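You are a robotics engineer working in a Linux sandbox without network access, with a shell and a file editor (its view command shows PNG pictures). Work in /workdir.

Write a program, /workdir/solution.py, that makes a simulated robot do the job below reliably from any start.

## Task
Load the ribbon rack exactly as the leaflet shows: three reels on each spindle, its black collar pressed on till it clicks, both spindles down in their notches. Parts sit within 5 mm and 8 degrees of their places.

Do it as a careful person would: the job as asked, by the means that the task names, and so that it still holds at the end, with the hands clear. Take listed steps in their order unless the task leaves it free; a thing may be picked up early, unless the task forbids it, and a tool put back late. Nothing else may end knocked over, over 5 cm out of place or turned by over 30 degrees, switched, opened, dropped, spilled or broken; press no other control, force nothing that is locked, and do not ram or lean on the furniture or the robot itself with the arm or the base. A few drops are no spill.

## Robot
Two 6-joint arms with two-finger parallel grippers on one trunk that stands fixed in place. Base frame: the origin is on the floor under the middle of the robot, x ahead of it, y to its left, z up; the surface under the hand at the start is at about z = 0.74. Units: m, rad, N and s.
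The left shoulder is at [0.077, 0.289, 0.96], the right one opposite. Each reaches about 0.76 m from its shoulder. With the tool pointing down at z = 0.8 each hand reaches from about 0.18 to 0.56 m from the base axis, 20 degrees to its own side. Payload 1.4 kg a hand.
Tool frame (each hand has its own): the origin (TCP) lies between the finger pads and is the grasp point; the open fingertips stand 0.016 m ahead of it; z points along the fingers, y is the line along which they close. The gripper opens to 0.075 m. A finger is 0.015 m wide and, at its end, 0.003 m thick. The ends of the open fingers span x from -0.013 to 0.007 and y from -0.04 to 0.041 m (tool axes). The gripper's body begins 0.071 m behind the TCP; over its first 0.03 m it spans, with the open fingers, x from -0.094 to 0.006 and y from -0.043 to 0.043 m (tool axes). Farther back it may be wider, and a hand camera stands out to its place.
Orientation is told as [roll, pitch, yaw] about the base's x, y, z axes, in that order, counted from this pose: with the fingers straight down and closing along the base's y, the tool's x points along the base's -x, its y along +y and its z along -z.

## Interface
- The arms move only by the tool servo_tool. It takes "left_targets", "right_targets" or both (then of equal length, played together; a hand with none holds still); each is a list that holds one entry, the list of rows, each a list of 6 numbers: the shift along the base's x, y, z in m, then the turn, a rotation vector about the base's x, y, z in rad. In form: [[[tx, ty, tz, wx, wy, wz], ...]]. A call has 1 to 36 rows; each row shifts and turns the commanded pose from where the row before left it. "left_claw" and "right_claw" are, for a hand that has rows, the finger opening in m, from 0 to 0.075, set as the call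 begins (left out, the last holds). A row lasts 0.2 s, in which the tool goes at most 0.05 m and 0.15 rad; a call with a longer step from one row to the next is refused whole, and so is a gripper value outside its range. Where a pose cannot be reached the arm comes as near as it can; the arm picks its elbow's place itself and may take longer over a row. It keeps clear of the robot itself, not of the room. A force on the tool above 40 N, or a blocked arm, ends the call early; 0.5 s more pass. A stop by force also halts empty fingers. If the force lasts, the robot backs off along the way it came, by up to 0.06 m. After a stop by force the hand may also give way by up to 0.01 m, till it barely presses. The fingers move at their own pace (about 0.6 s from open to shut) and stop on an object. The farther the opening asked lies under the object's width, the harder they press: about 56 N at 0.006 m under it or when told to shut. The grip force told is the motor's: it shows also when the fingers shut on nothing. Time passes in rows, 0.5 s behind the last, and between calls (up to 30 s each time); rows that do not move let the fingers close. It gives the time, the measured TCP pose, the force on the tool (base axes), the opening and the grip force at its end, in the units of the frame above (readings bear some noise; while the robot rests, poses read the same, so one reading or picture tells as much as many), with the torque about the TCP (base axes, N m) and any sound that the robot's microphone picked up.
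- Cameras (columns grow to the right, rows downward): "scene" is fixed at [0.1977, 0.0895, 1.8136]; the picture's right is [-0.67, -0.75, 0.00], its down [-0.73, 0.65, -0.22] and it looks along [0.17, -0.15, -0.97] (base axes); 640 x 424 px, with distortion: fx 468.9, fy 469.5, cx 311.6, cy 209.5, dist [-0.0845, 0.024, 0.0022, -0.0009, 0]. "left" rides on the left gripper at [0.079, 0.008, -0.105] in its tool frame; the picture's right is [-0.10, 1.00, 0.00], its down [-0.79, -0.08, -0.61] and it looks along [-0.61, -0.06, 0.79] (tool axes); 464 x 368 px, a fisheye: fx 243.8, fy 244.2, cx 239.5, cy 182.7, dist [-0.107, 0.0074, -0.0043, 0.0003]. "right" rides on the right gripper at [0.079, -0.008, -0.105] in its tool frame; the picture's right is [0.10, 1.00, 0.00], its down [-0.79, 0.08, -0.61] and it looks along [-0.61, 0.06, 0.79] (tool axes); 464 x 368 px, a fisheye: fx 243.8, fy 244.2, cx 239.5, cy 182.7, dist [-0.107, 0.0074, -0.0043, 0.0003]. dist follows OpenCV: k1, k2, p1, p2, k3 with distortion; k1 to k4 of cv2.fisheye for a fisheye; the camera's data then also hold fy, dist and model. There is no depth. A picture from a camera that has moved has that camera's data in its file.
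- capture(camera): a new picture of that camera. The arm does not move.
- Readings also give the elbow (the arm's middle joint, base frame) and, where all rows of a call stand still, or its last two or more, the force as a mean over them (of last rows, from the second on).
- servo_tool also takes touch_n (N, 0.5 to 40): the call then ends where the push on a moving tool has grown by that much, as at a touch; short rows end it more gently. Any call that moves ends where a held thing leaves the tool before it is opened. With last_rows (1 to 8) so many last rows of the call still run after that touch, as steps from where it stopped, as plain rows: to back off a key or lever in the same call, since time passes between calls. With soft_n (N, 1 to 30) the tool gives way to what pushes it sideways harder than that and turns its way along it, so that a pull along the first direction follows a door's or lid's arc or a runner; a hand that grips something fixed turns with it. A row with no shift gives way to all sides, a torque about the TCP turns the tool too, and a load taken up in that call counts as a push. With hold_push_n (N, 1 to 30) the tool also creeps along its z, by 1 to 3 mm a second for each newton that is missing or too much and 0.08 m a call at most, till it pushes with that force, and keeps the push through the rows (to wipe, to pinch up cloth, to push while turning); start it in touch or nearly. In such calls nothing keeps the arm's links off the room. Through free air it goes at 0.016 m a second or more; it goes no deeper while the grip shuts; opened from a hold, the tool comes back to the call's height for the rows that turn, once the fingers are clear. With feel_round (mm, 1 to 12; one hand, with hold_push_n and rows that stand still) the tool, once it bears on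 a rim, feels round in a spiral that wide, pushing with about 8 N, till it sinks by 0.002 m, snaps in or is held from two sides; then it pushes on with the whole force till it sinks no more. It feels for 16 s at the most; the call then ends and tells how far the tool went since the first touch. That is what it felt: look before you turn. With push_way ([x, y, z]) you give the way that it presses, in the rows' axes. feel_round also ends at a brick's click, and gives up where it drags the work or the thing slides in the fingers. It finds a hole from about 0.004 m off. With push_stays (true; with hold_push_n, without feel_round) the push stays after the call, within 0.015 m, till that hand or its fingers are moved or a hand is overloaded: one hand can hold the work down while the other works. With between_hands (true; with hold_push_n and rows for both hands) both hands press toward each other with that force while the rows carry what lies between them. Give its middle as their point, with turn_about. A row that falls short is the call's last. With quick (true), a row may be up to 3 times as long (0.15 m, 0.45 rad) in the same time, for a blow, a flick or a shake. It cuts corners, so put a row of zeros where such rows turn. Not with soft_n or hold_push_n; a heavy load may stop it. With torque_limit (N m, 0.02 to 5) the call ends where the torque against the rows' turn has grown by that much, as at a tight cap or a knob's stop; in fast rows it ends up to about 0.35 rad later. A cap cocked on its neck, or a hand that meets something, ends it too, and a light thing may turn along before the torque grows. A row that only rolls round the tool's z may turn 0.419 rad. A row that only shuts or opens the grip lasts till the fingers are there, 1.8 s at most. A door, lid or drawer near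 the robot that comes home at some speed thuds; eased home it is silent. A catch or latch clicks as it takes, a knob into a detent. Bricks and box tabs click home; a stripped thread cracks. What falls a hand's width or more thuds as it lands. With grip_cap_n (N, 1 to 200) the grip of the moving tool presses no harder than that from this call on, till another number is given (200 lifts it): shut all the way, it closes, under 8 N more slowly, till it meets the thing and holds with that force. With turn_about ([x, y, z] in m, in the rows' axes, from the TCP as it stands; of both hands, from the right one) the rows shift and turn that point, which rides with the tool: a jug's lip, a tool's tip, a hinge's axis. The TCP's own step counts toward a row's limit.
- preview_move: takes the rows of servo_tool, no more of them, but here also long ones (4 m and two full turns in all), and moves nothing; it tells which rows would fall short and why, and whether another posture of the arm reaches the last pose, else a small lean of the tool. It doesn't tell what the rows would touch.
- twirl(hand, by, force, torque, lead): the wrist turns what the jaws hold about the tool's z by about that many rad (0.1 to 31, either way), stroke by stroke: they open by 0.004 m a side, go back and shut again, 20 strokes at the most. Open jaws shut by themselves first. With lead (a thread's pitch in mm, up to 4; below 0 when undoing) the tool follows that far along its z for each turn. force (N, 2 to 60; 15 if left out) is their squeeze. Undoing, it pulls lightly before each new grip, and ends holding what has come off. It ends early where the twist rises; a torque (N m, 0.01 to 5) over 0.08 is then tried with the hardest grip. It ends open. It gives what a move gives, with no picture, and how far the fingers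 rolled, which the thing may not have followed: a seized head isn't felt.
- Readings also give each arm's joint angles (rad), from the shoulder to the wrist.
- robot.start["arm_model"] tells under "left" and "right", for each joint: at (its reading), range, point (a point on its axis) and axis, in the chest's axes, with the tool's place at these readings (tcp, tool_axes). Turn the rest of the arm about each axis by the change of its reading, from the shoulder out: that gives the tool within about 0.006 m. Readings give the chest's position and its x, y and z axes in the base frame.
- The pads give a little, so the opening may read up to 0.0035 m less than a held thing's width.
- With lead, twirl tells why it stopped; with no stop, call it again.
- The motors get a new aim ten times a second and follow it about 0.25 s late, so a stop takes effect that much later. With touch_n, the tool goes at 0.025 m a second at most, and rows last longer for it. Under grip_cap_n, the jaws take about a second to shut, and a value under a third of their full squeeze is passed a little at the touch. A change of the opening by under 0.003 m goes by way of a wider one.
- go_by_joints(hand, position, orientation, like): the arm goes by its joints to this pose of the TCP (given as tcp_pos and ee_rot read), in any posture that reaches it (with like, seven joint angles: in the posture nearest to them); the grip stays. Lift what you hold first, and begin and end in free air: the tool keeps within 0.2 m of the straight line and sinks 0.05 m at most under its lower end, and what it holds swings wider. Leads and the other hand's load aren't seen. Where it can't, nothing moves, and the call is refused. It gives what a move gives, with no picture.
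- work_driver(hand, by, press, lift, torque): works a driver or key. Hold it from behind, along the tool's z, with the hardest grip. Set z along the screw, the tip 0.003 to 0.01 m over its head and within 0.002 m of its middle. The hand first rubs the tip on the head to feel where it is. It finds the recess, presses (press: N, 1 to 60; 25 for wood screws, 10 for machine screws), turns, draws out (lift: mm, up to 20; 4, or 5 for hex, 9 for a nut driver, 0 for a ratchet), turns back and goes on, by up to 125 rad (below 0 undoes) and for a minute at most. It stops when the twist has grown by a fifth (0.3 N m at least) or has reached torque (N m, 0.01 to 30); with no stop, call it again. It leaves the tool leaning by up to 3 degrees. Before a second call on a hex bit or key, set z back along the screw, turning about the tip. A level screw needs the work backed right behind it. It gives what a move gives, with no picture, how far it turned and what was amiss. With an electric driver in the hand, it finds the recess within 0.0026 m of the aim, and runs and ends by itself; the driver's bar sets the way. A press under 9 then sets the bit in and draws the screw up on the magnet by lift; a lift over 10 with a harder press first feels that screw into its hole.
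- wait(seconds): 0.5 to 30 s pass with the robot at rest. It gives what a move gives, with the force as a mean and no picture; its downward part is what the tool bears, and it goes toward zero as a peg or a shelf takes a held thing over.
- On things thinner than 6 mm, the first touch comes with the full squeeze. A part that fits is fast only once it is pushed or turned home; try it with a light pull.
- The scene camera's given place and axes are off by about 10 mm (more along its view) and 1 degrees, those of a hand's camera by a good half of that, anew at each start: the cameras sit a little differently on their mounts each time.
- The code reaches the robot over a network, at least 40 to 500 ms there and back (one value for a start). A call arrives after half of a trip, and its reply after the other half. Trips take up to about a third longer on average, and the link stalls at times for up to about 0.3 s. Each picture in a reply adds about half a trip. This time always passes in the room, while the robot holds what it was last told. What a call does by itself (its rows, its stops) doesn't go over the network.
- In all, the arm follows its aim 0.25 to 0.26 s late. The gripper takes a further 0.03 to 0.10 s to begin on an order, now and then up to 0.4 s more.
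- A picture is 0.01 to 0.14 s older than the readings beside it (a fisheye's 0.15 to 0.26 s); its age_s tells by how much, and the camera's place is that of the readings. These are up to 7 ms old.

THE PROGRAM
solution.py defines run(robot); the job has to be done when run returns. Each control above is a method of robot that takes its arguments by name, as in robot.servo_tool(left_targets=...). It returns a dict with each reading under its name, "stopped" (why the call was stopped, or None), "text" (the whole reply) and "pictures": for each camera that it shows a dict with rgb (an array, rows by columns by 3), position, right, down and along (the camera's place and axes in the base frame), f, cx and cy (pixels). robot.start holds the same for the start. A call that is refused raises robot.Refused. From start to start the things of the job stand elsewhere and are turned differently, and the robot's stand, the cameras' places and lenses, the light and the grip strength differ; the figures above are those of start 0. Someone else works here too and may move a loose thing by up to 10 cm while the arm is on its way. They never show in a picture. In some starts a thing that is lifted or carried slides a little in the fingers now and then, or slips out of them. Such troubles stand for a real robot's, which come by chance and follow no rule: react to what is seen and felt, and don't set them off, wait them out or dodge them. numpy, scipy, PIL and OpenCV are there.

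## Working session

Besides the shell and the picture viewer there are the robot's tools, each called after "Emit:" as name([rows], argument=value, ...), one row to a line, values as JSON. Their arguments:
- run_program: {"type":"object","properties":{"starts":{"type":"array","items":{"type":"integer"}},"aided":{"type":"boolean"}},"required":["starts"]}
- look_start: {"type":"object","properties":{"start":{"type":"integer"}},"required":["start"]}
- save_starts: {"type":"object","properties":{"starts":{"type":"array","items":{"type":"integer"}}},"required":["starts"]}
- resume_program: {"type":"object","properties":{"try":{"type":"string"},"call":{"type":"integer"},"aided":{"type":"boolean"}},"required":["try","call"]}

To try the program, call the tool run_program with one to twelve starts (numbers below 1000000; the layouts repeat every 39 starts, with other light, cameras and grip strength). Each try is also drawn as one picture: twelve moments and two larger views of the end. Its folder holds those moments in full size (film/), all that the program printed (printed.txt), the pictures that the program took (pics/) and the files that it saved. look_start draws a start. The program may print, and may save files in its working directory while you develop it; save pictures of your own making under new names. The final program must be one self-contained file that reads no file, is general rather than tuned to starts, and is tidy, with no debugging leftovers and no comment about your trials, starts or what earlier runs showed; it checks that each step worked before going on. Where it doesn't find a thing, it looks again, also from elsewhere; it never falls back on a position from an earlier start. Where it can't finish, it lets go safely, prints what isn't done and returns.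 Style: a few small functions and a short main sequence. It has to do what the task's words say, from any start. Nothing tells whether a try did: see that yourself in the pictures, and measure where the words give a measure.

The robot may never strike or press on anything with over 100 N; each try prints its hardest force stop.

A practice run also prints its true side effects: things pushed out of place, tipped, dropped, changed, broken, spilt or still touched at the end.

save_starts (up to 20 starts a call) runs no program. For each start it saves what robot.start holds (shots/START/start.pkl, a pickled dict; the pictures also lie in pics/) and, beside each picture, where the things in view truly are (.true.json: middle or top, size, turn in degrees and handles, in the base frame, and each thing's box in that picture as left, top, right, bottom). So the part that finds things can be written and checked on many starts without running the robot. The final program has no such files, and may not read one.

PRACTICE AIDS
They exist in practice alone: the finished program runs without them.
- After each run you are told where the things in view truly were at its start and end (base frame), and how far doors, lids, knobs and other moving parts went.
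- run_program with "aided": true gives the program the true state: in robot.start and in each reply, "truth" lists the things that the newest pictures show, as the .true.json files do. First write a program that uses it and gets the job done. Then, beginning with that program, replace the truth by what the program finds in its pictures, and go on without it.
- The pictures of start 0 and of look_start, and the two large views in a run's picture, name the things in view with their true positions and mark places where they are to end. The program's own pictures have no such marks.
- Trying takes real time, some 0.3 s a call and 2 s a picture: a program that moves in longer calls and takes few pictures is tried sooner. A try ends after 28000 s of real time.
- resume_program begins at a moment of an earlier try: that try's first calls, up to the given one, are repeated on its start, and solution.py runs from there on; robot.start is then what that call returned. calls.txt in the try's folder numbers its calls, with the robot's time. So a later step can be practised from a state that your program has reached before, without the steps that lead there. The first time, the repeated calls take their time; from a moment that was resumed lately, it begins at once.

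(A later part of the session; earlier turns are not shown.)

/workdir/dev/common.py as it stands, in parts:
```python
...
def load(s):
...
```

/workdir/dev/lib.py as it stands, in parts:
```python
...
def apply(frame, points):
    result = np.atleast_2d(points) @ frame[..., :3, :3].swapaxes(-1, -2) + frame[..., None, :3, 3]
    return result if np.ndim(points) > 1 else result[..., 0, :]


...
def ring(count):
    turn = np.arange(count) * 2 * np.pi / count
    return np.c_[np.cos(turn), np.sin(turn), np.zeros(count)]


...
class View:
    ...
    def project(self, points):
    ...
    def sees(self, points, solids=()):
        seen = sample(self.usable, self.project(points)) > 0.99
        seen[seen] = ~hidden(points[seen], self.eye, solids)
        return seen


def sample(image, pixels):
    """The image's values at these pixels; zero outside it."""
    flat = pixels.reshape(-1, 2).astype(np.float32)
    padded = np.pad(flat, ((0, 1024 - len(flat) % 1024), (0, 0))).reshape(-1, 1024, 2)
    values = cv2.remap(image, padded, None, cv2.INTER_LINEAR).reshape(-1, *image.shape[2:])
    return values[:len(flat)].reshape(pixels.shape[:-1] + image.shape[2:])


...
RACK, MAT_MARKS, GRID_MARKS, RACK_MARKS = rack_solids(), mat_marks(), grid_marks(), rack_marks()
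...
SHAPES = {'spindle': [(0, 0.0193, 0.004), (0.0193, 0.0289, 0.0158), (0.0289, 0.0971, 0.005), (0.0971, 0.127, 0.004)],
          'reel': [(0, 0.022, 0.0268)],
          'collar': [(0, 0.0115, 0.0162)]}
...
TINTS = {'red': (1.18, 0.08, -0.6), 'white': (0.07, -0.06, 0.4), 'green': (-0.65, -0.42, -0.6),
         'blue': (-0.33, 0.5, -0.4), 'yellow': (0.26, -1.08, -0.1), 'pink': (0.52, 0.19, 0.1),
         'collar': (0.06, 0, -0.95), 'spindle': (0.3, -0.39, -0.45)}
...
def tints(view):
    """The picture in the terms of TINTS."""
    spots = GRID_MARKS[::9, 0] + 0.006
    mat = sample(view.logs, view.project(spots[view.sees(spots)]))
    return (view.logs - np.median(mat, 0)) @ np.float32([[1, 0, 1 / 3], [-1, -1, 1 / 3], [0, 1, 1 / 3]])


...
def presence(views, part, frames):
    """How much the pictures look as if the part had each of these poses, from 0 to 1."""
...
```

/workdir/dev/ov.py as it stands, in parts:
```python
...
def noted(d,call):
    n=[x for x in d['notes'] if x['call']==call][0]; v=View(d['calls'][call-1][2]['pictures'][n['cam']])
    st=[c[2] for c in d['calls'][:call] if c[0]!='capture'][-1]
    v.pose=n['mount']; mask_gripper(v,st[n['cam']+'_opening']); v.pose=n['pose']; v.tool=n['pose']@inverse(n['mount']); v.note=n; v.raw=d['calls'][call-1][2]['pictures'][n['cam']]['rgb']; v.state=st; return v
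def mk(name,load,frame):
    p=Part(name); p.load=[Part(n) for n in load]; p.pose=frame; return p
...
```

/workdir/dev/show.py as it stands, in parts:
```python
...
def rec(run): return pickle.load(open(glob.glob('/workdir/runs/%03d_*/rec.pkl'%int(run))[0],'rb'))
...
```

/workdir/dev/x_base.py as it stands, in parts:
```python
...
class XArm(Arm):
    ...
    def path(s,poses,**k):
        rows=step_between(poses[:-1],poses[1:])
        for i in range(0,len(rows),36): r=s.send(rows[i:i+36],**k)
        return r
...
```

```bash
cd /workdir && cut -c1-200 runs/014_start0/printed.txt | head -230
```

```text
   0     0s   look l  455/643 [-8.9 -9.6 -1.3 -3.3 -3.1  3.2]
   0     0s   look r  439/637 [12.6 -8.1 -2.3 -1.3 -1.2  5.2]
   0     0s board [442.2 -64.3 749. ] 2.055174699925779
   1     4s      travel l [-90.1 287.2 201.6] lag [ 0.   2.8 -1.5] F [-0.6 -0.8  0.3] 
   2     4s   look l  533/721 [-2.7  1.1  0.7 -0.6 -0.4 -0.1]
   3     7s      travel l [ 77.6 303.2 207.3] lag [ 0.3  0.7 -7.3] F [ 4.6 -2.1  3.2] 
   4     7s   look l  751/936 [-2.6  2.3 -9.   0.   0.9 -0. ]
   5    10s      travel l [ 31.5 148.2 196.4] lag [-1.3 -0.4  3.5] F [ 2.1 -0.4  0. ] 
   6    10s   look l  699/991 [-1.1  2.2 -0.6  0.3  0.3  0.2]
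   7    13s      travel l [-124.4  129.   199. ] lag [-3.4 -0.9  1.1] F [ 1.5 -0.8  0.4] 
   8    13s   look l  680/996 [-0.5 -1.2 -0.4  0.3  0.   0.2]
   9    17s      travel l [-175.9  530.7  246.6] lag [-2.7 -0.2  1.8] F [ 0.6  0.  -1. ] 
  10    19s      travel r [ -90.8 -291.   203.7] lag [ 0.9  1.  -3.6] F [-0.9  0.   0.8] 
  11    19s   look r  681/916 [-0.2 -2.2  3.  -1.  -0.1 -0.2]
  12    22s      travel r [  72.6 -291.6  202. ] lag [ 3.8  1.4 -2.3] F [-3.6  1.1 -0.7] 
  13    22s   look r  529/710 [-0.6  0.1 -6.9  0.1  1.1 -0.1]
  14    25s      travel r [  78.2 -103.8  202.2] lag [ 0.  -0.  -2.2] F [0.5 0.1 0.7] 
  15    25s   look r  655/855 [ 0.9  0.4  0.6  0.  -0.   0.2]
  16    29s      travel r [-90.2 -89.8 197.1] lag [ 0.2 -0.2  2.9] F [3.  0.6 0.5] 
  17    29s   look r  762/1038 [ 1.1  0.1  0.8 -0.2 -0.3 -0.1]
  17    29s survey spindle (array([-144. ,   75.6,   63.1]), 0)
  17    29s survey red (array([  70.8, -183. ,   11.3]), 1)
  17    29s survey white (array([-90.9, 154.3,  11. ]), 0)
  17    29s survey green (array([ -5.5, 397.1,   2.4]), 1)
  17    29s survey collar (array([-112. ,   10.1,    5.8]), 0)
  17    29s survey spindle (array([131.8, -99.2,  63.6]), 0)
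  17    29s survey blue (array([-145.3, -256.3,   11.6]), 3)
  17    29s survey yellow (array([ 45.6, 285. ,  11.1]), 2)
  17    29s survey pink (array([ 159.8, -273.8,    9. ]), 16)
  17    29s survey collar (array([ -24.9, -167.9,    6. ]), 1)
  17    29s TAKE collar by right cost 2.2 lean 20 from [ -24.9 -167.8    0.3] to [-113.7  -58.7    0. ]
  18    39s      travel r [ -30.6 -182.7   76.1] lag [-2.4  1.  -3.5] F [-0.4  1.6  1.2] 
  19    39s   look r  646/818 [-1.9 -0.4 -0.  -0.4  0.2  0.4]
  19    39s     fit collar 0 0.96 at [ -24.5 -167.    -1. ] moved [ 0.5  1.  -1.3] axis [ 0.2  0.5 57.3] turned 1.1
  19    39s     fit collar 0 0.13 at [-219.8 -115.7   -8.1] moved [-2.7 -0.8  0.9] axis [ 0.6 -1.2 57.3] turned 1.3
  19    39s     fit collar 0 0.23 at [-269.3  -49.1  -11.5] moved [-3.3 -2.1 -2.5] axis [ 0.2 -0.8 57.3] turned 0.8
  19    39s     fit collar 0 0.21 at [-234.   -96.7  -12.3] moved [ 0.1 -4.8 -3.3] axis [ 0.8 -0.8 57.3] turned 1.1
  19    39s     fit pink 0 0.29 at [ 129.9 -273.6   -4.1] moved [ 2.7 -2.5 -4.2] axis [ 4.3 -5.  56.9] turned 6.6
  20    42s      glide r [ -29.  -175.7   40.1] lag [-0.3  0.8 -3.2] F [-0.6 -0.1  1.4] 
  21    43s      nudge r [  1.5   3.7 -22.8] [ -25.6 -172.    17.8] lag [-1.7  0.9 -3.4] F [-0.8 -1.6  3. ] 
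  22    44s      nudge r [-1.9 -0.  -0.5] [ -25.6 -171.9   18.1] lag [-3.6  0.8 -4.2] F [ 2.2 -1.5  3.1] 
  23    45s      nudge r [-1.9 -0.1 -0.8] [ -25.8 -172.    18.2] lag [-5.3  0.8 -5. ] F [ 2. -1.  4.] 
  24    46s      grip r [ -27.4 -171.2   18.1] lag [-3.7 -0.1 -4.9] F [ 1.2 -0.5  3.2] 
  25    47s      glide r [ -27.1 -166.8   36.6] lag [ 2.4 -0.1  2.4] F [-0.3 -0.2 -3.1] 
  25    47s   held, opening 30.8 force 56
  25    47s PUT collar [-113.7  -58.7    0. ]
  26    51s      travel r [-114.2  -58.1   38.1] lag [ 0.4 -0.6 -3.2] F [0.1 0.5 1.8] 
  27    51s   look r  589/777 [-0.1 -0.3 -0.  -0.3 -0.  -0.1]
  27    51s     hold collar True 0.87 best 0.87 [-0.9  0.  -1.6  0.1  0.3 -0. ] foot [-114.1  -58.3   40. ]
  28    53s      glide r [-114.   -59.4   33. ] lag [ 0.3  0.6 -3. ] F [-0.4  0.4  2.3] 
  29    54s      nudge r [  0.2   0.5 -16.5] [-112.9  -57.8   15.9] lag [-0.1 -0.2 -2.1] F [-0.3  0.5  1.6] 
  30    56s      nudge r [ -0.5  -0.6 -15.9] [-113.   -57.6    1.4] lag [-0.  -0.8 -3.2] F [-1.6 -1.1  4.8] 
  31    57s      glide r [-118.2  -60.4   19. ] lag [ 0.1 -0.1 -0.5] F [-0.2 -0.6 -1.9] 
  32    58s      grip r [-117.5  -61.2   19. ] lag [-0.6  0.7 -0.5] F [ 0.1  0.2 -0.2] 
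  33    60s      glide r [-128.4  -68.3   71.2] lag [2.1 2.4 1.9] F [-0.4  0.1 -1.6] 
  34    60s   look r  614/805 [ 0.2  0.1  0.1 -0.1 -0.1  0. ]
  34    60s     fit collar 0 0.98 at [-113.9  -58.2   -0.5] moved [-0.1  0.5 -0.5] axis [ 0.6  0.4 57.3] turned 0.8
  34    60s     fit pink 0 0.30 at [ 118.3 -256.2    0.4] moved [ 0.6 -3.1  0.2] axis [-9.2  0.6 56.6] turned 9.3
Setback: the pink part has moved.
  34    60s RECOVER 1
  35    61s      glide r [-129.6  -69.    87.3] lag [1.5 0.8 2.7] F [ 0.7 -0.7 -2.7] 
  35    61s TAKE spindle by right cost 0.1 lean 20 from [132.  -99.2   0.1] to [   0.  -135.     1.5]
  36    66s      travel r [ 117.3 -102.   135.5] lag [ 0.9 -0.9 -2.2] F [3.3 1.3 1.7] 
  37    66s   look r  439/552 [-0.9  1.7 -0.4  0.2  0.1  0.1]
  37    66s     fit spindle 0 0.77 at [132.4 -99.   -1.3] moved [ 1.2  0.2 -1.4] axis [ 0.6 -0.  57.3] turned 0.8
  38    68s      glide r [ 124.9 -100.5  100.6] lag [ 0.8 -0.6 -3.1] F [-7.2 -1.3 -0.3] 
  39    70s      nudge r [  4.1   0.3 -22.8] [129.7 -99.   79.2] lag [ 0.  -1.5 -4.5] F [0.3 1.6 0.5] 
  40    70s      nudge r [-0.8 -1.1 -1.5] [ 129.6 -100.1   77. ] lag [-0.6 -1.5 -3.7] F [0.2 0.6 1.1] 
  41    73s      grip r [ 128.5 -100.3   72.9] lag [ 0.6 -1.4  0.3] F [-1.3 -0.3 -0.1] 
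  42    74s      glide r [129.5 -98.3  33.9] lag [ 2.2 -1.   4.7] F [-14.7  -4.7  -2.2] 
  42    74s   held, opening 8.8 force 35
  42    74s PUT spindle [   0.  -135.     1.5]
  43    78s      travel r [   0.3 -134.4   45.5] lag [-0.  -0.6 -1.5] F [-0.5 -0.2  0.9] 
  44    78s   look r  836/1057 [ 0.6  0.7  0.9  0.  -0.2  0. ]
  44    78s     hold spindle True 0.67 best 0.69 [ 0.8  0.1 -1.3  0.4 -0.6 -0.1] foot [   0.7 -134.1   47.4]
  45    82s      glide r [  -2.2 -135.1   37.9] lag [ 2.1 -0.5 -0.5] F [-1.7 -0.7  0. ] 
  46    83s      nudge r [  1.5   0.  -14.9] [   2.2 -134.7   25. ] lag [-0.4 -0.4 -2.4] F [-0.4  0.3  1.8] 
  46    83s   rim at [   0. -135.   19.]
  47    84s      nudge r [-1.5 -0.2 -3. ] [  -0.3 -135.8   21.4] lag [ 0.5  0.4 -1.8] F [2.  0.9 1. ] 
  48    86s      nudge r [ 0.2  0.6 -7.4] [   0.4 -134.8   14.6] lag [ 0.1 -0.  -2.4] F [-1.9 -0.2  2.2] 
  48    86s   RIM spindle right 19 True calls 2
  49    87s      nudge r [ -0.3  -0.2 -13.1] [   0.2 -135.     1.7] lag [-0.   0.  -2.5] F [-0.1  1.5  1.6] 
  50    88s      glide r [  -3.3 -135.4   75.4] lag [ 0.1 -0.4 -0.4] F [1.5 0.4 0.9] 
  51    89s      grip r [  -3.3 -135.5   75.2] lag [ 0.1 -0.3 -0.2] F [-0.2  0.5  0.5] 
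  52    91s      glide r [ -13.7 -138.3  126.4] lag [1.5 0.4 3.1] F [ 0.2  0.7 -1.1] 
  53    91s   look r  827/1060 [-0.  -0.8 -0.  -0.1  0.1 -0.1]
  53    91s     fit spindle 0 0.82 at [   0.3 -135.6    0.8] moved [-0.  -0.6 -0.7] axis [-0.3 -0.  57.3] turned 0.3
  53    91s TAKE red by right cost 0.2 lean 20 from [  70.7 -182.9    0.3] to [   0.  -135.    30.9]
  54    96s      travel r [  54.7 -182.4   76.1] lag [ 0.6  0.  -2.8] F [-0.4  0.2  1.1] 
  55    96s   look r  432/551 [ 0.1  0.9 -0.   0.   0.1 -0. ]
  55    96s     fit red 0 0.97 at [  70.2 -183.     0.7] moved [-0.6 -0.   0.4] axis [ 0.2  0.  57.3] turned 0.7
  56    98s      glide r [  61.4 -181.    42.4] lag [-0.7 -1.4 -3.3] F [-9.3 -1.6  2.2] 
  57    99s      nudge r [  2.8  -1.6 -22.9] [  64.2 -181.8   19.7] lag [-0.4 -2.  -3.3] F [-1.6  0.   0.6] 
  58   101s      grip r [  65.4 -181.4   20.1] lag [-1.6 -2.4 -3.7] F [-0.7 -0.2  1.3] 
  59   102s      glide r [  68.9 -181.6   36.9] lag [ 1.3 -0.2  3.9] F [-1.2  0.  -1.9] 
  59   102s   held, opening 53.1 force 43
  59   102s PUT red [   0.  -135.    30.9]
  60   106s      travel r [   0.  -136.8  153.2] lag [-0.   1.8  0.3] F [ 3.3  1.5 -0.5] 
  61   106s   look r  813/1027 [ 0.7 -1.4  0.4 -0.  -0.1 -0.1]
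  61   106s     hold red True 0.76 best 0.76 [-0.4 -0.1 -1.1  0.4 -1.  -0.2] foot [   1.  -138.4  154.8]
  61   106s     fit spindle 0 0.78 at [   0.4 -135.8    0.9] moved [ 0.1 -0.1  0.1] axis [-0.3  0.1 57.3] turned 0.1
  62   108s      glide r [   0.  -137.2  149.2] lag [-0.1  1.5 -4.3] F [ 0.9 -0.5  3. ] 
  63   109s      nudge r [ -0.2   1.1 -16.7] [  -1.2 -135.9  130.5] lag [ 1.   1.3 -2.3] F [ 1.1 -1.1  0.7] 
  63   109s   rim at [  -0.2 -135.6  128.5]
  64   110s      nudge r [ 0.7  0.2 -7. ] [  -0.1 -135.4  123.8] lag [ 0.6  1.2 -2.6] F [1.7 0.3 1.4] 
  64   110s   RIM red right 128 True calls 1
  65   112s      nudge r [ -0.1  -0.1 -10.6] [   0.4 -135.1  113.6] lag [ 0.1  0.8 -3. ] F [2.4 0.2 1.4] 
  66   113s      nudge r [ -0.4  -0.3 -11. ] [   0.8 -135.5  103. ] lag [-0.6  0.9 -3.3] F [0.7 0.2 1.2] 
  66   113s   rim at [  -0.2 -135.6   98.6]
  67   114s      nudge r [-0.7 -0.  -9.4] [   2.4 -134.9   99.7] lag [-2.7  0.3 -9.4] F [ 2.2 -0.4  5.4] 
  68   116s      nudge r [0.  0.  9.4] [   0.2 -136.2  100.1] lag [-0.7  1.5 -0.5] F [2.  0.5 1.4] 
  69   117s      nudge r [-0.3  0.4 -6.5] [  -0.1 -135.5   96.2] lag [-0.6  1.3 -3. ] F [0.4 0.2 0.8] 
  69   117s   RIM red right 99 True calls 3
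  70   118s      nudge r [ -0.   -0.  -14.7] [   0.7 -135.    81.4] lag [-1.4  0.7 -3. ] F [-0.1 -0.7  1.6] 
  71   120s      nudge r [ -0.6  -0.4 -14.7] [  -0.8 -134.6   65.6] lag [-0.3 -0.  -1.8] F [-5.3 -3.1  1.2] 
  72   121s      nudge r [  0.4  -0.7 -13.6] [  -1.3 -135.8   52.9] lag [ 0.8  0.5 -2.7] F [0.2 0.5 0.6] 
  73   122s      glide r [  -5.4 -138.    71.5] lag [-0.6  1.  -0.3] F [ 3.1  2.  -0.7] 
  74   123s      grip r [  -7.  -137.8   70.3] lag [1.  0.8 1. ] F [ 1.2  0.  -0.4] 
  75   125s      glide r [ -16.  -140.1  120.5] lag [ 0.2 -0.2  4. ] F [-1.2  0.7 -4.1] 
  76   125s   look r  823/1059 [-0.5  1.2 -0.3  0.  -0.   0.1]
  76   125s     fit red 0 0.97 at [  -0.7 -135.7   32.2] moved [-0.8 -0.7  1.3] axis [-0.4 -0.2 57.3] turned 0.4
  76   125s TAKE white by right cost 0.1 lean 10 from [-90.8 154.3   0. ] to [   0.  -135.    52.9]
  77   131s      travel r [-90.2 145.   70.6] lag [-0.6  1.   3.8] F [0.7 1.6 0. ] 
  78   131s   look r  635/721 [ 0.3 -1.3 -0.9 -0.4 -0.2  0.1]
  78   131s     fit white 0 0.96 at [-90.9 153.4   1. ] moved [-0.1 -0.8  1. ] axis [-0.2  0.7 57.3] turned 0.7
  79   133s      glide r [-89.5 148.4  43.8] lag [-1.5  0.  -3.1] F [ -6.6 -11.5   1.7] 
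  80   135s      nudge r [ -1.4   1.6 -23.1] [-90.7 150.5  20.8] lag [-1.8 -0.4 -3.3] F [-3.4 -4.9  1.4] 
  81   136s      grip r [-90.8 150.3  17.8] lag [-1.7 -0.2 -0.3] F [2.8 1.9 1. ] 
  82   138s      glide r [-91.3 150.8  35.9] lag [0.7 2.5 5.1] F [-4.1 -4.6 -1.1] 
  82   138s   held, opening 52.4 force 41
  82   138s PUT white [   0.  -135.    52.9]
  83   142s      travel r [  -1.3 -133.6  151.4] lag [ 1.2 -1.4  2. ] F [2.9 0.9 0.2] 
  84   142s   look r  755/936 [-0.3  1.5  0.5  0.2 -0.   0.1]
  84   142s     hold white True 0.91 best 0.91 [-1.1  0.   0.4 -0.1  0.6  0. ] foot [  -0.7 -131.4  151.8]
  84   142s     fit spindle 1 0.77 at [   0.2 -136.     1.9] moved [-0.3  0.   1.1] axis [-0.5  0.4 57.3] turned 0.5
  85   144s      glide r [  -2.  -133.6  139.4] lag [ 1.1 -1.5  2.2] F [-3.2 -0.6 -0.9] 
  86   146s      nudge r [ 0.9 -1.1 -6.9] [   0.4 -133.8  135.6] lag [-0.1 -2.4 -0.7] F [10.   2.5  2. ] 
  86   146s   rim at [  -0.7 -135.2  128.5]
  87   146s      nudge r [-0.7 -0.9 -4.1] [  -1.  -136.2  130.7] lag [ 0.5 -1.   0. ] F [2.5 1.2 1.3] 
  88   148s      nudge r [ 0.2  0.7 -7.2] [  -0.3 -135.3  125.8] lag [ 0.2 -1.2 -2.2] F [0.9 0.1 1.5] 
  88   148s   RIM white right 128 True calls 2
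  89   149s      nudge r [ -0.2   0.1 -11.6] [   0.1 -135.3  115.4] lag [-0.4 -1.1 -3.3] F [ 0.4 -0.6  0.8] 
  90   150s      nudge r [ -0.5   0.1 -12.8] [  -0.7 -135.4  102.5] lag [ 0.  -0.9 -3.2] F [1.5 0.7 1.6] 
  90   150s   rim at [  -0.7 -135.2   98.6]
  91   151s      nudge r [ 0.   0.1 -8.9] [  -0.  -135.2   92.5] lag [-0.5 -1.  -2. ] F [-1.   0.3  0.8] 
  91   151s   RIM white right 99 True calls 1
  92   153s      nudge r [ -0.4  -0.  -18.8] [   0.1 -135.8   74.8] lag [-1.  -0.3 -3.1] F [0.  0.1 1.6] 
  93   154s      nudge r [ -0.5   0.4 -19.9] [  -0.3 -136.    54.8] lag [-0.9  0.3 -2.9] F [-6.9 -1.4  1.6] 
  94   155s      glide r [  -4.3 -137.8   72. ] lag [-0.  -0.5 -0.3] F [0.8 0.9 0. ] 
  95   156s      grip r [  -4.1 -138.    72. ] lag [-0.2 -0.3 -0.3] F [ 0.1  0.8 -0.4] 
  96   158s      glide r [  -9.7 -140.6  123.1] lag [1.  0.1 3.6] F [-0.2  0.8 -0.9] 
  97   158s   look r  804/1029 [-0.1 -0.2 -0.  -0.  -0.  -0.1]
  97   158s     fit white 0 0.83 at [  -0.4 -135.9   53.9] moved [-0.2 -0.9  1. ] axis [ 1.  -0.4 57.3] turned 1.1
  97   158s TAKE green by left cost 1.8 lean 10 from [ -5.4 396.9  -8.6] to [-113.7  146.8    0. ]
  98   164s      travel r [-175.1 -397.   250.7] lag [-3.6  1.4  0.7] F [ 2.2 -0.9  0.5] 
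  99   167s      travel l [-12.6 397.5  68.5] lag [-1.7  0.3 -2.6] F [0.6 0.3 0.5] 
 100   167s   look l  505/593 [-4.   1.2  2.4 -0.3 -0.2 -0. ]
 100   167s     fit green 0 0.99 at [ -6.3 397.4  -7.3] moved [-0.8  0.3  1.2] axis [ 0.1  0.1 57.3] turned 1.0
 101   169s      glide l [-10.5 398.3  34. ] lag [-1.2 -0.6 -1.7] F [-1.9  1.   1.6] 
 102   171s      nudge l [  0.6  -0.8 -21.7] [ -9.1 396.3  12. ] lag [-1.1  0.5 -1.1] F [-1.2  0.6  1.7] 
 103   172s      grip l [ -9.2 396.8  12.2] lag [-1.  -0.  -1.4] F [-1.2  0.   1.8] 
 104   174s      glide l [ -8.4 396.4  29.2] lag [2.  0.2 3.4] F [ 0.5  0.1 -2.1] 
 104   174s   held, opening 51.9 force 43
 104   174s PUT green [-113.7  146.8    0. ]
 105   178s      travel l [-113.4  145.3   37. ] lag [-0.2  1.5 -1.9] F [ 0.6 -0.5  0. ] 
 106   178s   look l  481/699 [-1.6  1.2 -2.3  0.3  0.7 -0.1]
 106   178s     hold green True 0.69 best 0.74 [-0.9  0.  -1.1 -0.1 -0.   0. ] foot [-114.7  146.8   36. ]
 107   182s      glide l [-113.1  145.6   28.2] lag [-0.6  1.2 -2.2] F [ 0.7 -0.6  0.7] 
 108   183s      nudge l [ -0.4   0.9 -14.1] [-113.3  146.6   14.4] lag [-0.6  1.  -2.4] F [ 0.3 -1.3  2.6] 
 109   184s      nudge l [ -0.3   0.2 -14.4] [-114.1  146.     1.4] lag [-0.   1.6 -3.8] F [-1.4  0.4  5. ] 
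 110   185s      glide l [-117.7  144.9   20. ] lag [ 0.1  0.3 -0.3] F [-0.2  0.2  1. ] 
 111   187s      grip l [-117.6  145.1   19.9] lag [ 0.   0.1 -0.2] F [ 0.  -1.2 -0.5] 
 112   188s      glide l [-122.3  146.    70.6] lag [-0.1 -2.   3.9] F [ 1.6  0.7 -0.6] 
 113   188s   look l  556/799 [ 0.7  0.9 -0.3  0.1 -0.   0.1]
 113   188s     fit green 0 0.99 at [-113.4  147.     1.2] moved [0.3 0.2 1.2] axis [ 0.3  0.3 57.3] turned 0.4
 113   188s     fit green 0 0.99 at [-113.5  147.     1.2] moved [0.3 0.2 1.2] axis [ 0.3  0.3 57.3] turned 0.4
 113   188s     fit green 0 0.99 at [-113.5  147.     1.2] moved [0.3 0.2 1.2] axis [ 0.3  0.3 57.3] turned 0.4
 113   188s     fit green 0 0.00 at [ -6.3 397.4  -7.3] moved [0. 0. 0.] axis [ 0.1  0.1 57.3] turned 0.0
 113   188s     fit green 0 0.98 at [-113.5  147.     1.2] moved [5.6 3.1 1.2] axis [ 0.3  0.2 57.3] turned 0.4
Setback: the green part is not where it was.
 113   188s RECOVER 2
 114   190s      glide l [-121.2  148.6   85.6] lag [-0.4 -1.7  4.3] F [ 5.2 -3.9 -3.5] 
 114   190s SEEK green
 115   195s      travel l [-149.9  184.1  198.9] lag [-1.6  0.7  1.1] F [ 5.1 -3.5  1.3] 
 116   195s   look l  678/913 [ 0.9 -0.3  0.8  0.3 -0.  -0. ]
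 116   195s     fit green 0 0.90 at [-111.9  146.4   -1.5] moved [ 1.7 -0.3 -1.5] axis [-0.6  0.6 57.3] turned 0.8
 116   195s     fit green 0 0.90 at [-111.9  146.4   -1.5] moved [ 1.7 -0.3 -1.5] axis [-0.6  0.6 57.3] turned 0.8
 116   195s     fit green 0 0.00 at [ -6.3 397.4  -7.3] moved [0. 0. 0.] axis [ 0.1  0.1 57.3] turned 0.0
 116   195s TAKE green by right cost 0.1 lean 10 from [-111.9  146.4   -1.5] to [   0.  -135.    74.9]
 117   199s      travel l [-178.   531.8  248.1] lag [-0.4  0.3  1.1] F [-5.1 -3.4 -2.8] 
 118   205s      travel r [-109.1  138.1   76.5] lag [-1.1  0.7 -3.5] F [1.6 0.7 1.3] 
 119   205s   look r  530/611 [ 2.5 -1.7 -0.7 -0.3 -0.3 -0.1]
 119   205s     fit green 0 0.97 at [-112.3  146.1    1.2] moved [-0.4 -0.4  2.8] axis [-0.2  0.3 57.3] turned 0.5
 120   207s      glide r [-109.   140.1   45.2] lag [-2.   1.  -4.4] F [2.6 3.  1.1] 
 121   209s      nudge r [ -2.4   2.6 -24.4] [-110.9  143.    19.9] lag [-2.7  0.8 -3.4] F [-1.  -1.6  0. ] 
 122   210s      grip r [-112.   143.6   19. ] lag [-1.6  0.3 -2.5] F [-1.7 -1.9  0. ] 
 123   212s      glide r [-113.1  144.8   37. ] lag [0.5 1.1 4.2] F [ 5.1  7.5 -1.9] 
 123   212s   held, opening 52.5 force 41
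 123   212s PUT green [   0.  -135.    74.9]
 124   218s      travel r [  -0.3 -133.9  151.2] lag [ 0.2 -1.1  2.3] F [3.3 1.6 0.6] 
 125   218s   look r  794/1028 [-0.4  0.9  0.7 -0.  -0.1  0.2]
 125   218s     hold green True 0.84 best 0.84 [-0.6  0.   0.  -0.1 -0.4  0. ] foot [  -0.1 -132.8  151.9]
 125   218s     fit spindle 2 0.65 at [   0.1 -136.3    1.7] moved [ 0.2 -0.   0.9] axis [ 0.1  0.6 57.3] turned 0.7
 126   220s      glide r [   0.3 -134.4  143.4] lag [-0.  -0.7 -1.5] F [-3.7 -0.8 -1.5] 
 127   221s      nudge r [ -0.   -0.5 -10.9] [   0.9 -134.7  134.9] lag [-0.6 -0.9 -3.8] F [3.4 1.  2.6] 
 127   221s   rim at [   0.3 -135.1  128.5]
 128   222s      nudge r [ -0.4  -0.3 -11.4] [   0.5 -134.8  123.7] lag [-0.6 -1.  -4. ] F [-1.1 -0.5  1.2] 
 128   222s   RIM green right 128 True calls 1
 129   223s      nudge r [ -0.2  -0.2 -10.5] [   0.2 -135.2  111.5] lag [-0.3 -0.8 -2.3] F [-2.1  0.   0.4] 
 130   224s      nudge r [ 0.1  0.1 -8.9] [   0.4 -135.2  103.4] lag [-0.4 -0.6 -3.1] F [0.7 0.4 0.8] 
 130   224s   rim at [   0.3 -135.1   98.6]
 131   226s      nudge r [-0.1  0.1 -9.8] [  -0.3 -136.    92.9] lag [ 0.2  0.2 -2.4] F [-6.6 -1.8  0.9] 
 131   226s   RIM green right 99 True calls 1
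 132   227s      nudge r [  0.4   0.7 -16. ] [   0.9 -135.1   78.1] lag [-0.4  0.  -3.6] F [ 0.4 -0.1  0.7] 
 133   228s      glide r [  -2.8 -136.3   96.2] lag [ 0.6  0.4 -0.4] F [-1.   0.5 -0.4] 
 134   229s      grip r [  -2.5 -136.1   96.4] lag [ 0.3  0.2 -0.6] F [-1.9 -0.2 -0.4] 
 135   231s      glide r [  -6.8 -137.5  147.5] lag [-0.1  0.3  3.7] F [-1.2  0.4 -2.7] 
 136   231s   look r  802/1078 [-0.2 -0.2 -0.1  0.   0.  -0.1]
 136   231s     fit green 0 0.93 at [   0.1 -135.3   76.2] moved [ 0.1 -0.3  1.3] axis [-0.3 -0.4 57.3] turned 0.5
 136   231s TAKE collar by right cost 0.2 lean 10 from [-113.9  -58.2   -0.5] to [   0.  -135.    98.4]
 137   238s      travel r [-111.   -67.6   76.5] lag [-2.3  1.3 -3. ] F [-0.1 -0.9  0.1] 
 138   238s   look r  424/604 [ 0.5 -1.  -0.1 -0.   0.1 -0.2]
 138   238s     fit collar 0 0.96 at [-114.6  -58.3   -0.6] moved [-0.7 -0.1 -0.1] axis [ 0.4  0.5 57.3] turned 0.3
 138   238s     fit collar 0 0.96 at [-114.5  -58.4   -0.6] moved [-0.8  0.4 -0.6] axis [ 0.3  0.5 57.3] turned 0.6
 138   238s     fit collar 0 0.96 at [-114.6  -58.3   -0.6] moved [-0.7 -0.1 -0.1] axis [ 0.4  0.6 57.3] turned 0.3
 138   238s     fit collar 0 0.17 at [-223.8  -61.2   -9.1] moved [-3.7 -3.2 -0.1] axis [ 1.7 -0.2 57.3] turned 1.7
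 138   238s     fit collar 0 0.16 at [-276.8   -6.3   -9.8] moved [-4.7 -6.3 -0.8] axis [ 1.3 -0.1 57.3] turned 1.3
 138   238s     fit collar 0 0.25 at [-137.4  -95.2   -4.3] moved [ 2.6  1.7 -4.3] axis [ 0.3 -1.7 57.3] turned 1.7
Setback: the collar part is not where it was.
 138   238s RECOVER 3
```

View /workdir/runs/014_start0/film.png

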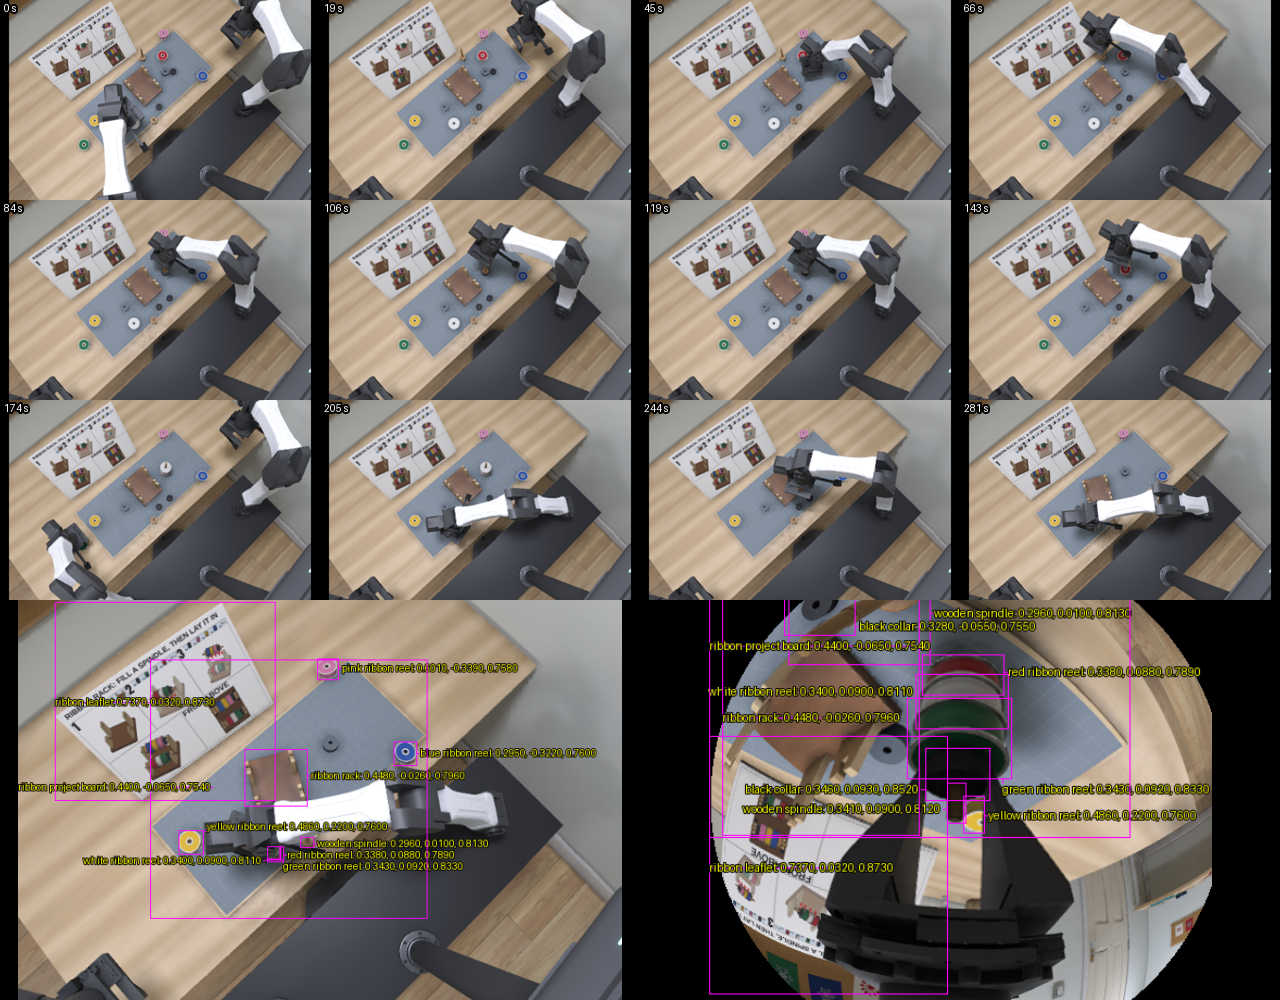

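```bash
cd /workdir && cut -c1-200 runs/014_start0/printed.txt | sed -n 230,262p; cat dev/ov.py dev/fake.py; python3 - <<'E'
import pickle
d=pickle.load(open('runs/014_start0/rec.pkl','rb'))
for i in (153,154): print(d['calls'][i][2]['text'][:1500]); print()
E
```

```text
 138   238s RECOVER 3
 139   240s      glide r [-110.6  -70.1   88.7] lag [0.2 1.6 1.3] F [ 3.3  1.4 -0.9] 
 139   240s SEEK collar
 140   243s      travel r [-113.7  -58.1  201.3] lag [-0.1 -0.1 -1.3] F [-1.5 -0.4 -0.6] 
 141   243s   look r  672/877 [ 0.2  1.6  0.5 -0.  -0.2  0.2]
 141   243s     fit collar 0 0.67 at [-115.6  -59.8    5.9] moved [-2.1 -1.7  6.4] axis [-3.4 -1.1 57.2] turned 4.3
 141   243s     fit collar 0 0.71 at [-115.6  -59.8    6.3] moved [-2.3 -1.2  6.3] axis [-3.9 -1.4 57.1] turned 4.2
 141   243s     fit collar 0 0.20 at [ -22.9 -174.1    1.7] moved [ 1.6 -6.9  2.7] axis [ 0.2  3.3 57.2] turned 2.8
 141   243s TAKE collar by right cost 0.1 lean 10 from [-115.6  -59.8    6.3] to [   0.  -135.    98.4]
 142   247s      travel r [-122.7  -68.2   83.4] lag [-2.   1.3 -3.7] F [-0.1  0.5  0.9] 
 143   247s   look r  514/685 [ 0.7 -1.4 -0.2 -0.1 -0.  -0.1]
 143   247s     fit collar 0 0.95 at [-114.9  -58.9    1.3] moved [ 1.1  1.1 -5. ] axis [-0.5  0.8 57.3] turned 4.1
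 144   249s      glide r [-119.9  -65.3   40.3] lag [1.1 3.  0. ] F [-3.6 -2.3  0.8] 
 145   250s      nudge r [  2.3   4.1 -19.9] [-116.9  -61.3   21.2] lag [ 0.6  3.4 -0.7] F [-1.8 -1.6  1.1] 
 146   252s      grip r [-115.4  -59.9   21.1] lag [-1.   2.1 -0.6] F [-0.5 -0.6  0.8] 
 147   254s      glide r [-115.7  -60.5   38.9] lag [1.3 1.  2.4] F [-0.5  1.  -3.1] 
 147   254s   held, opening 30.1 force 56
 147   254s PUT collar [   0.  -135.    98.4]
 148   257s      travel r [   0.4 -133.5  154.9] lag [-0.5 -1.4 -1.4] F [-1.8  0.3 -1.5] 
 149   257s   look r  852/1076 [-0.5  0.9  0.1  0.2 -0.1  0.2]
 149   257s     hold collar True 0.85 best 0.85 [-1.7  0.1  1.1 -0.4  0.7  0.1] foot [   1.6 -131.9  154.2]
 149   257s     fit spindle 3 0.72 at [  -0.3 -134.5    2.3] moved [0.1 0.5 1.5] axis [ 0.4 -0.5 57.3] turned 0.8
 150   259s      glide r [   0.2 -134.3  143.1] lag [-0.  -1.1  1.1] F [3.5 0.7 0.7] 
 151   260s      nudge r [  0.1  -0.8 -10.6] [   0.3 -135.1  134.7] lag [ 0.2 -1.2 -1.1] F [3.3 1.5 1.4] 
 151   260s   rim at [   0.4 -135.5  128.5]
 152   261s      nudge r [  0.1  -0.3 -11.2] [   0.3 -135.9  124.9] lag [ 0.4 -0.5 -2.4] F [1.  0.8 1.1] 
 152   261s   RIM collar right 128 True calls 1
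 153   263s      nudge r [  0.1   0.3 -19.5] [   1.  -135.1  105.6] lag [-0.2 -1.  -2.6] F [0.  0.6 1.1] 
 154   264s      bear_down r [  -0.3 -136.6   98.5] lag [-6.1 -1.6 -9.8] F [3.  1.1 4.5] {'heard': 'snap'}
 155   266s      bear_down r [  -0.4 -136.9   98.1] lag [-10.8  -2.6 -18.6] F [-0.1  0.2  7.8] 
 156   267s      bear_down r [  -0.4 -137.    97.5] lag [-15.9  -3.7 -27.2] F [ 2.1  1.6 12.5] 
 157   269s      bear_down r [  -0.6 -137.    97. ] lag [-20.8  -5.1 -35.6] F [-7.3 -0.6 14. ] 
 158   271s      bear_down r [  -0.7 -137.4   96.8] lag [-26.   -6.2 -44. ] F [-0.3 -0.2 18.6] 
"""ov.py run cols half calls... : noted views with the fitted parts drawn -> view/m.png"""
import sys; sys.path.insert(0,'/workdir/dev')
from lib import *
from show import rec,tile
def noted(d,call):
    n=[x for x in d['notes'] if x['call']==call][0]; v=View(d['calls'][call-1][2]['pictures'][n['cam']])
    st=[c[2] for c in d['calls'][:call] if c[0]!='capture'][-1]
    v.pose=n['mount']; mask_gripper(v,st[n['cam']+'_opening']); v.pose=n['pose']; v.tool=n['pose']@inverse(n['mount']); v.note=n; v.raw=d['calls'][call-1][2]['pictures'][n['cam']]['rgb']; v.state=st; return v
def mk(name,load,frame):
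    p=Part(name); p.load=[Part(n) for n in load]; p.pose=frame; return p
def overlay(v,parts,sc=3,half=80,centre=None,dots=True):
    im=cv2.resize(np.clip(v.raw*1.25,0,255).astype(np.uint8),None,fx=sc,fy=sc,interpolation=cv2.INTER_CUBIC)
    solids=[s for p in parts for s in p.solids(p.pose)]
    for part,col in zip(parts,[(0,255,0),(255,0,255),(0,255,255)]*5):
        m=part.marks(v,part.pose,[s for p in parts if p is not part for s in p.solids(p.pose)])
        if dots:
          for p in v.project(m[:,0]): cv2.circle(im,tuple(np.round((p+.5)*sc-.5).astype(int).tolist()),1,col,-1)
    if centre is None: centre=parts[0].middle(parts[0].pose) if parts else v.tool[:3,3]
    c=((v.project(centre[None])[0])*sc).astype(int)
    im=cv2.copyMakeBorder(im,*[half*sc*2]*4,cv2.BORDER_CONSTANT); c=np.clip(c+half*sc*2,half*sc,[im.shape[1]-half*sc,im.shape[0]-half*sc])
    return im[c[1]-half*sc:c[1]+half*sc,c[0]-half*sc:c[0]+half*sc].copy()
if __name__=='__main__':
    d=rec(sys.argv[1]); ims=[]; half=int(sys.argv[3]); sc=max(1,240//half)
    for c in sys.argv[4:]:
        v=noted(d,abs(int(c))); im=overlay(v,[mk(*p) for p in v.note['parts']][:2],sc,half,dots=int(c)>0); cv2.putText(im,c,(3,14),0,.5,(255,255,0),1); ims.append(im)
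    tile(ims,int(sys.argv[2]))
"""offline: replay recorded calls then stop at the first live call"""
import pickle,sys,glob,json,importlib.util,os
run,n=int(sys.argv[1]),int(sys.argv[2]) if len(sys.argv)>2 else 10**6
d=glob.glob('/workdir/runs/%03d_*'%run)[0]
R=pickle.load(open(d+'/rec.pkl','rb'))
class Stop(BaseException): pass
class Fake:
    Refused=RuntimeError
    def __init__(s): s.start=R['start']; s.k=0
    def __getattr__(s,name):
        def call(**k):
            if s.k>=min(n,len(R['calls'])): print('END OF RECORD at',s.k,name); raise Stop
            c=R['calls'][s.k]; s.k+=1
            if c[0]!=name: print('DIVERGED at',s.k,name,c[0]); raise Stop
            return c[2]
        return call
os.makedirs('/tmp/fake',exist_ok=True); os.chdir('/tmp/fake')
spec=importlib.util.spec_from_file_location('solution','/workdir/solution.py'); m=importlib.util.module_from_spec(spec); spec.loader.exec_module(m)
try: m.run(Fake())
except Stop: pass
time: 264.3
left_tcp_pos: [0.2666, 0.4597, 0.9991]
left_ee_rot: [0.005, -0.004, -0.003]
left_ft_force: [0.1, 0.6, -0.4]
left_ft_torque: [-0.01, -0.02, 0.02]
left_opening: 0.0748
left_gripper_force: 0.0
left_joint angles: [-0.565, 0.091, 0.0, 1.655, 1.391, 1.574, -0.569]
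left_elbow: [0.0975, 0.3274, 1.2216]
right_tcp_pos: [0.4375, -0.203, 0.867]
right_ee_rot: [0.021, -0.14, 0.206]
right_ft_force: [3.0, 1.1, 4.5]
right_ft_torque: [-0.03, 0.07, 0.02]
right_opening: 0.0301
right_gripper_force: 55.7
right_joint angles: [0.241, 0.552, 0.0, 1.555, 0.894, 1.555, 0.035]
right_elbow: [0.213, -0.262, 1.1842]
right joints allow a turn about the tool's z of: [2.094, -2.094]
chest position: [-0.0002, 0.0001, 0.9601]
chest axes: [[1.0, 0.0, 0.0], [0.0, 1.0, 0.0], [0.0, 0.0, 1.0]]
heard: snap

time: 265.9
left_tcp_pos: [0.2664, 0.4599, 0.9991]
left_ee_rot: [0.005, -0.004, -0.002]
left_ft_force: [0.1, -1.2, 0.4]
left_ft_torque: [0.05, -0.04, 0.07]
left_opening: 0.0748
left_gripper_force: 0.1
left_joint angles: [-0.567, 0.091, 0.0, 1.655, 1.391, 1.574, -0.569]
left_elbow: [0.0975, 0.3274, 1.2216]
right_tcp_pos: [0.4374, -0.2032, 0.8666]
right_ee_rot: [0.019, -0.14, 0.207]
right_ft_force: [-0.1, 0.2, 7.8]
right_ft_torque: [-0.05, -0.05, 0.04]
right_opening: 0.0301
right_gripper_force: 55.6
right_joint angles: [0.241, 0.553, 0.0, 1.555, 0.894, 1.555, 0.033]
right_elbow: [0.213, -0.262, 1.1842]
right joints allow a turn about the tool's z of: [2.094, -2.094]
chest position: [-0.0003, 0.0002, 0.9601]
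chest axes: [[1.0, 0.0, 0.0001], [0.0, 1.0, -0.0001], [-0.0001, 0.0001, 1.0]]
```

```bash
cd /workdir && cat > dev/t_pres.py <<'E'
import sys; sys.path.insert(0,'/workdir/dev')
from ov import *
np.set_printoptions(precision=2,suppress=True,linewidth=200)
d=rec(sys.argv[1])
for n in d['notes']:
    if not n['parts'] or n['call']==0: continue
    v=noted(d,n['call']); name,load,fr=n['parts'][0]; p=mk(name,[],fr)
    lo,hi,r=SHAPES[p.kind][-1 if p.kind!='spindle' else 1]
    pts=apply(fr,ring(8)*0.6*r+hi*Z); px=v.project(pts); ok=sample(v.usable,px)>.99
    spots=GRID_MARKS[::9,0]+0.006; s=v.sees(spots); mat=sample(v.logs,v.project(spots[s]))
    print(n['call'],name,len(load),'pres %.2f'%presence([v],p,fr[None])[0],'seen',ok.sum(),'tint',np.median(sample(tints(v),px)[ok],0) if ok.any() else None,'exp',TINTS[name],'mat',s.sum(),np.median(mat,0))
E
python3 dev/t_pres.py 14; python3 dev/ov.py 14 3 120 -19 -34 -113 -138 -141 -143
```

```text
19 collar 0 pres 0.18 seen 8 tint [-0.13  0.09 -1.02] exp (0.06, 0, -0.95) mat 115 [4.72 4.67 4.69]
27 collar 0 pres 0.05 seen 8 tint [ 0.03  0.01 -1.98] exp (0.06, 0, -0.95) mat 130 [4.99 5.11 5.2 ]
34 collar 0 pres 0.42 seen 8 tint [ 0.04  0.04 -1.45] exp (0.06, 0, -0.95) mat 128 [4.93 5.03 5.12]
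37 spindle 0 pres 0.49 seen 8 tint [ 0.24 -0.38 -0.69] exp (0.3, -0.39, -0.45) mat 86 [4.88 4.96 5.07]
44 spindle 0 pres 0.17 seen 8 tint [ 0.22 -0.34 -0.67] exp (0.3, -0.39, -0.45) mat 168 [4.87 4.94 5.04]
53 spindle 0 pres 0.42 seen 8 tint [ 0.22 -0.34 -0.64] exp (0.3, -0.39, -0.45) mat 176 [4.9  4.97 5.07]
55 red 0 pres 0.25 seen 8 tint [ 1.15  0.26 -0.72] exp (1.18, 0.08, -0.6) mat 81 [4.59 4.59 4.53]
61 red 0 pres 0.03 seen 8 tint [ 1.04  0.04 -1.62] exp (1.18, 0.08, -0.6) mat 172 [4.9  5.   5.08]
76 red 0 pres 0.34 seen 8 tint [ 1.17  0.07 -1.11] exp (1.18, 0.08, -0.6) mat 176 [4.85 4.94 5.04]
78 white 0 pres 0.40 seen 8 tint [ 0.08 -0.08 -0.13] exp (0.07, -0.06, 0.4) mat 68 [4.88 5.03 5.15]
84 white 0 pres 0.02 seen 8 tint [ 0.06 -0.06 -0.67] exp (0.07, -0.06, 0.4) mat 171 [4.88 5.   5.09]
97 white 0 pres 0.26 seen 8 tint [ 0.05 -0.05 -0.22] exp (0.07, -0.06, 0.4) mat 156 [4.91 5.02 5.12]
100 green 0 pres 0.60 seen 8 tint [-0.68 -0.42 -1.02] exp (-0.65, -0.42, -0.6) mat 90 [4.97 5.   5.06]
106 green 0 pres 0.00 seen 8 tint [-0.87 -0.19 -1.32] exp (-0.65, -0.42, -0.6) mat 112 [4.91 4.68 4.47]
113 green 0 pres 0.07 seen 8 tint [-0.85 -0.24 -0.86] exp (-0.65, -0.42, -0.6) mat 121 [4.86 4.72 4.57]
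116 green 0 pres 0.66 seen 8 tint [-0.71 -0.41 -0.91] exp (-0.65, -0.42, -0.6) mat 154 [4.9  4.9  4.93]
119 green 0 pres 0.26 seen 8 tint [-0.71 -0.44 -1.21] exp (-0.65, -0.42, -0.6) mat 65 [4.92 5.06 5.16]
125 green 0 pres 0.01 seen 8 tint [-0.66 -0.43 -1.81] exp (-0.65, -0.42, -0.6) mat 184 [4.92 5.04 5.14]
136 green 0 pres 0.32 seen 8 tint [-0.7  -0.41 -1.12] exp (-0.65, -0.42, -0.6) mat 181 [4.88 5.01 5.09]
138 collar 0 pres 0.01 seen 8 tint [-0.14  0.3  -0.98] exp (0.06, 0, -0.95) mat 75 [4.61 4.56 4.4 ]
141 collar 0 pres 0.54 seen 8 tint [ 0.06 -0.   -1.4 ] exp (0.06, 0, -0.95) mat 154 [4.91 5.06 5.18]
143 collar 0 pres 0.34 seen 8 tint [-0.05  0.09 -1.23] exp (0.06, 0, -0.95) mat 104 [4.82 4.85 4.87]
149 collar 0 pres 0.02 seen 8 tint [ 0.02 -0.02 -2.25] exp (0.06, 0, -0.95) mat 184 [4.89 4.98 5.09]
```

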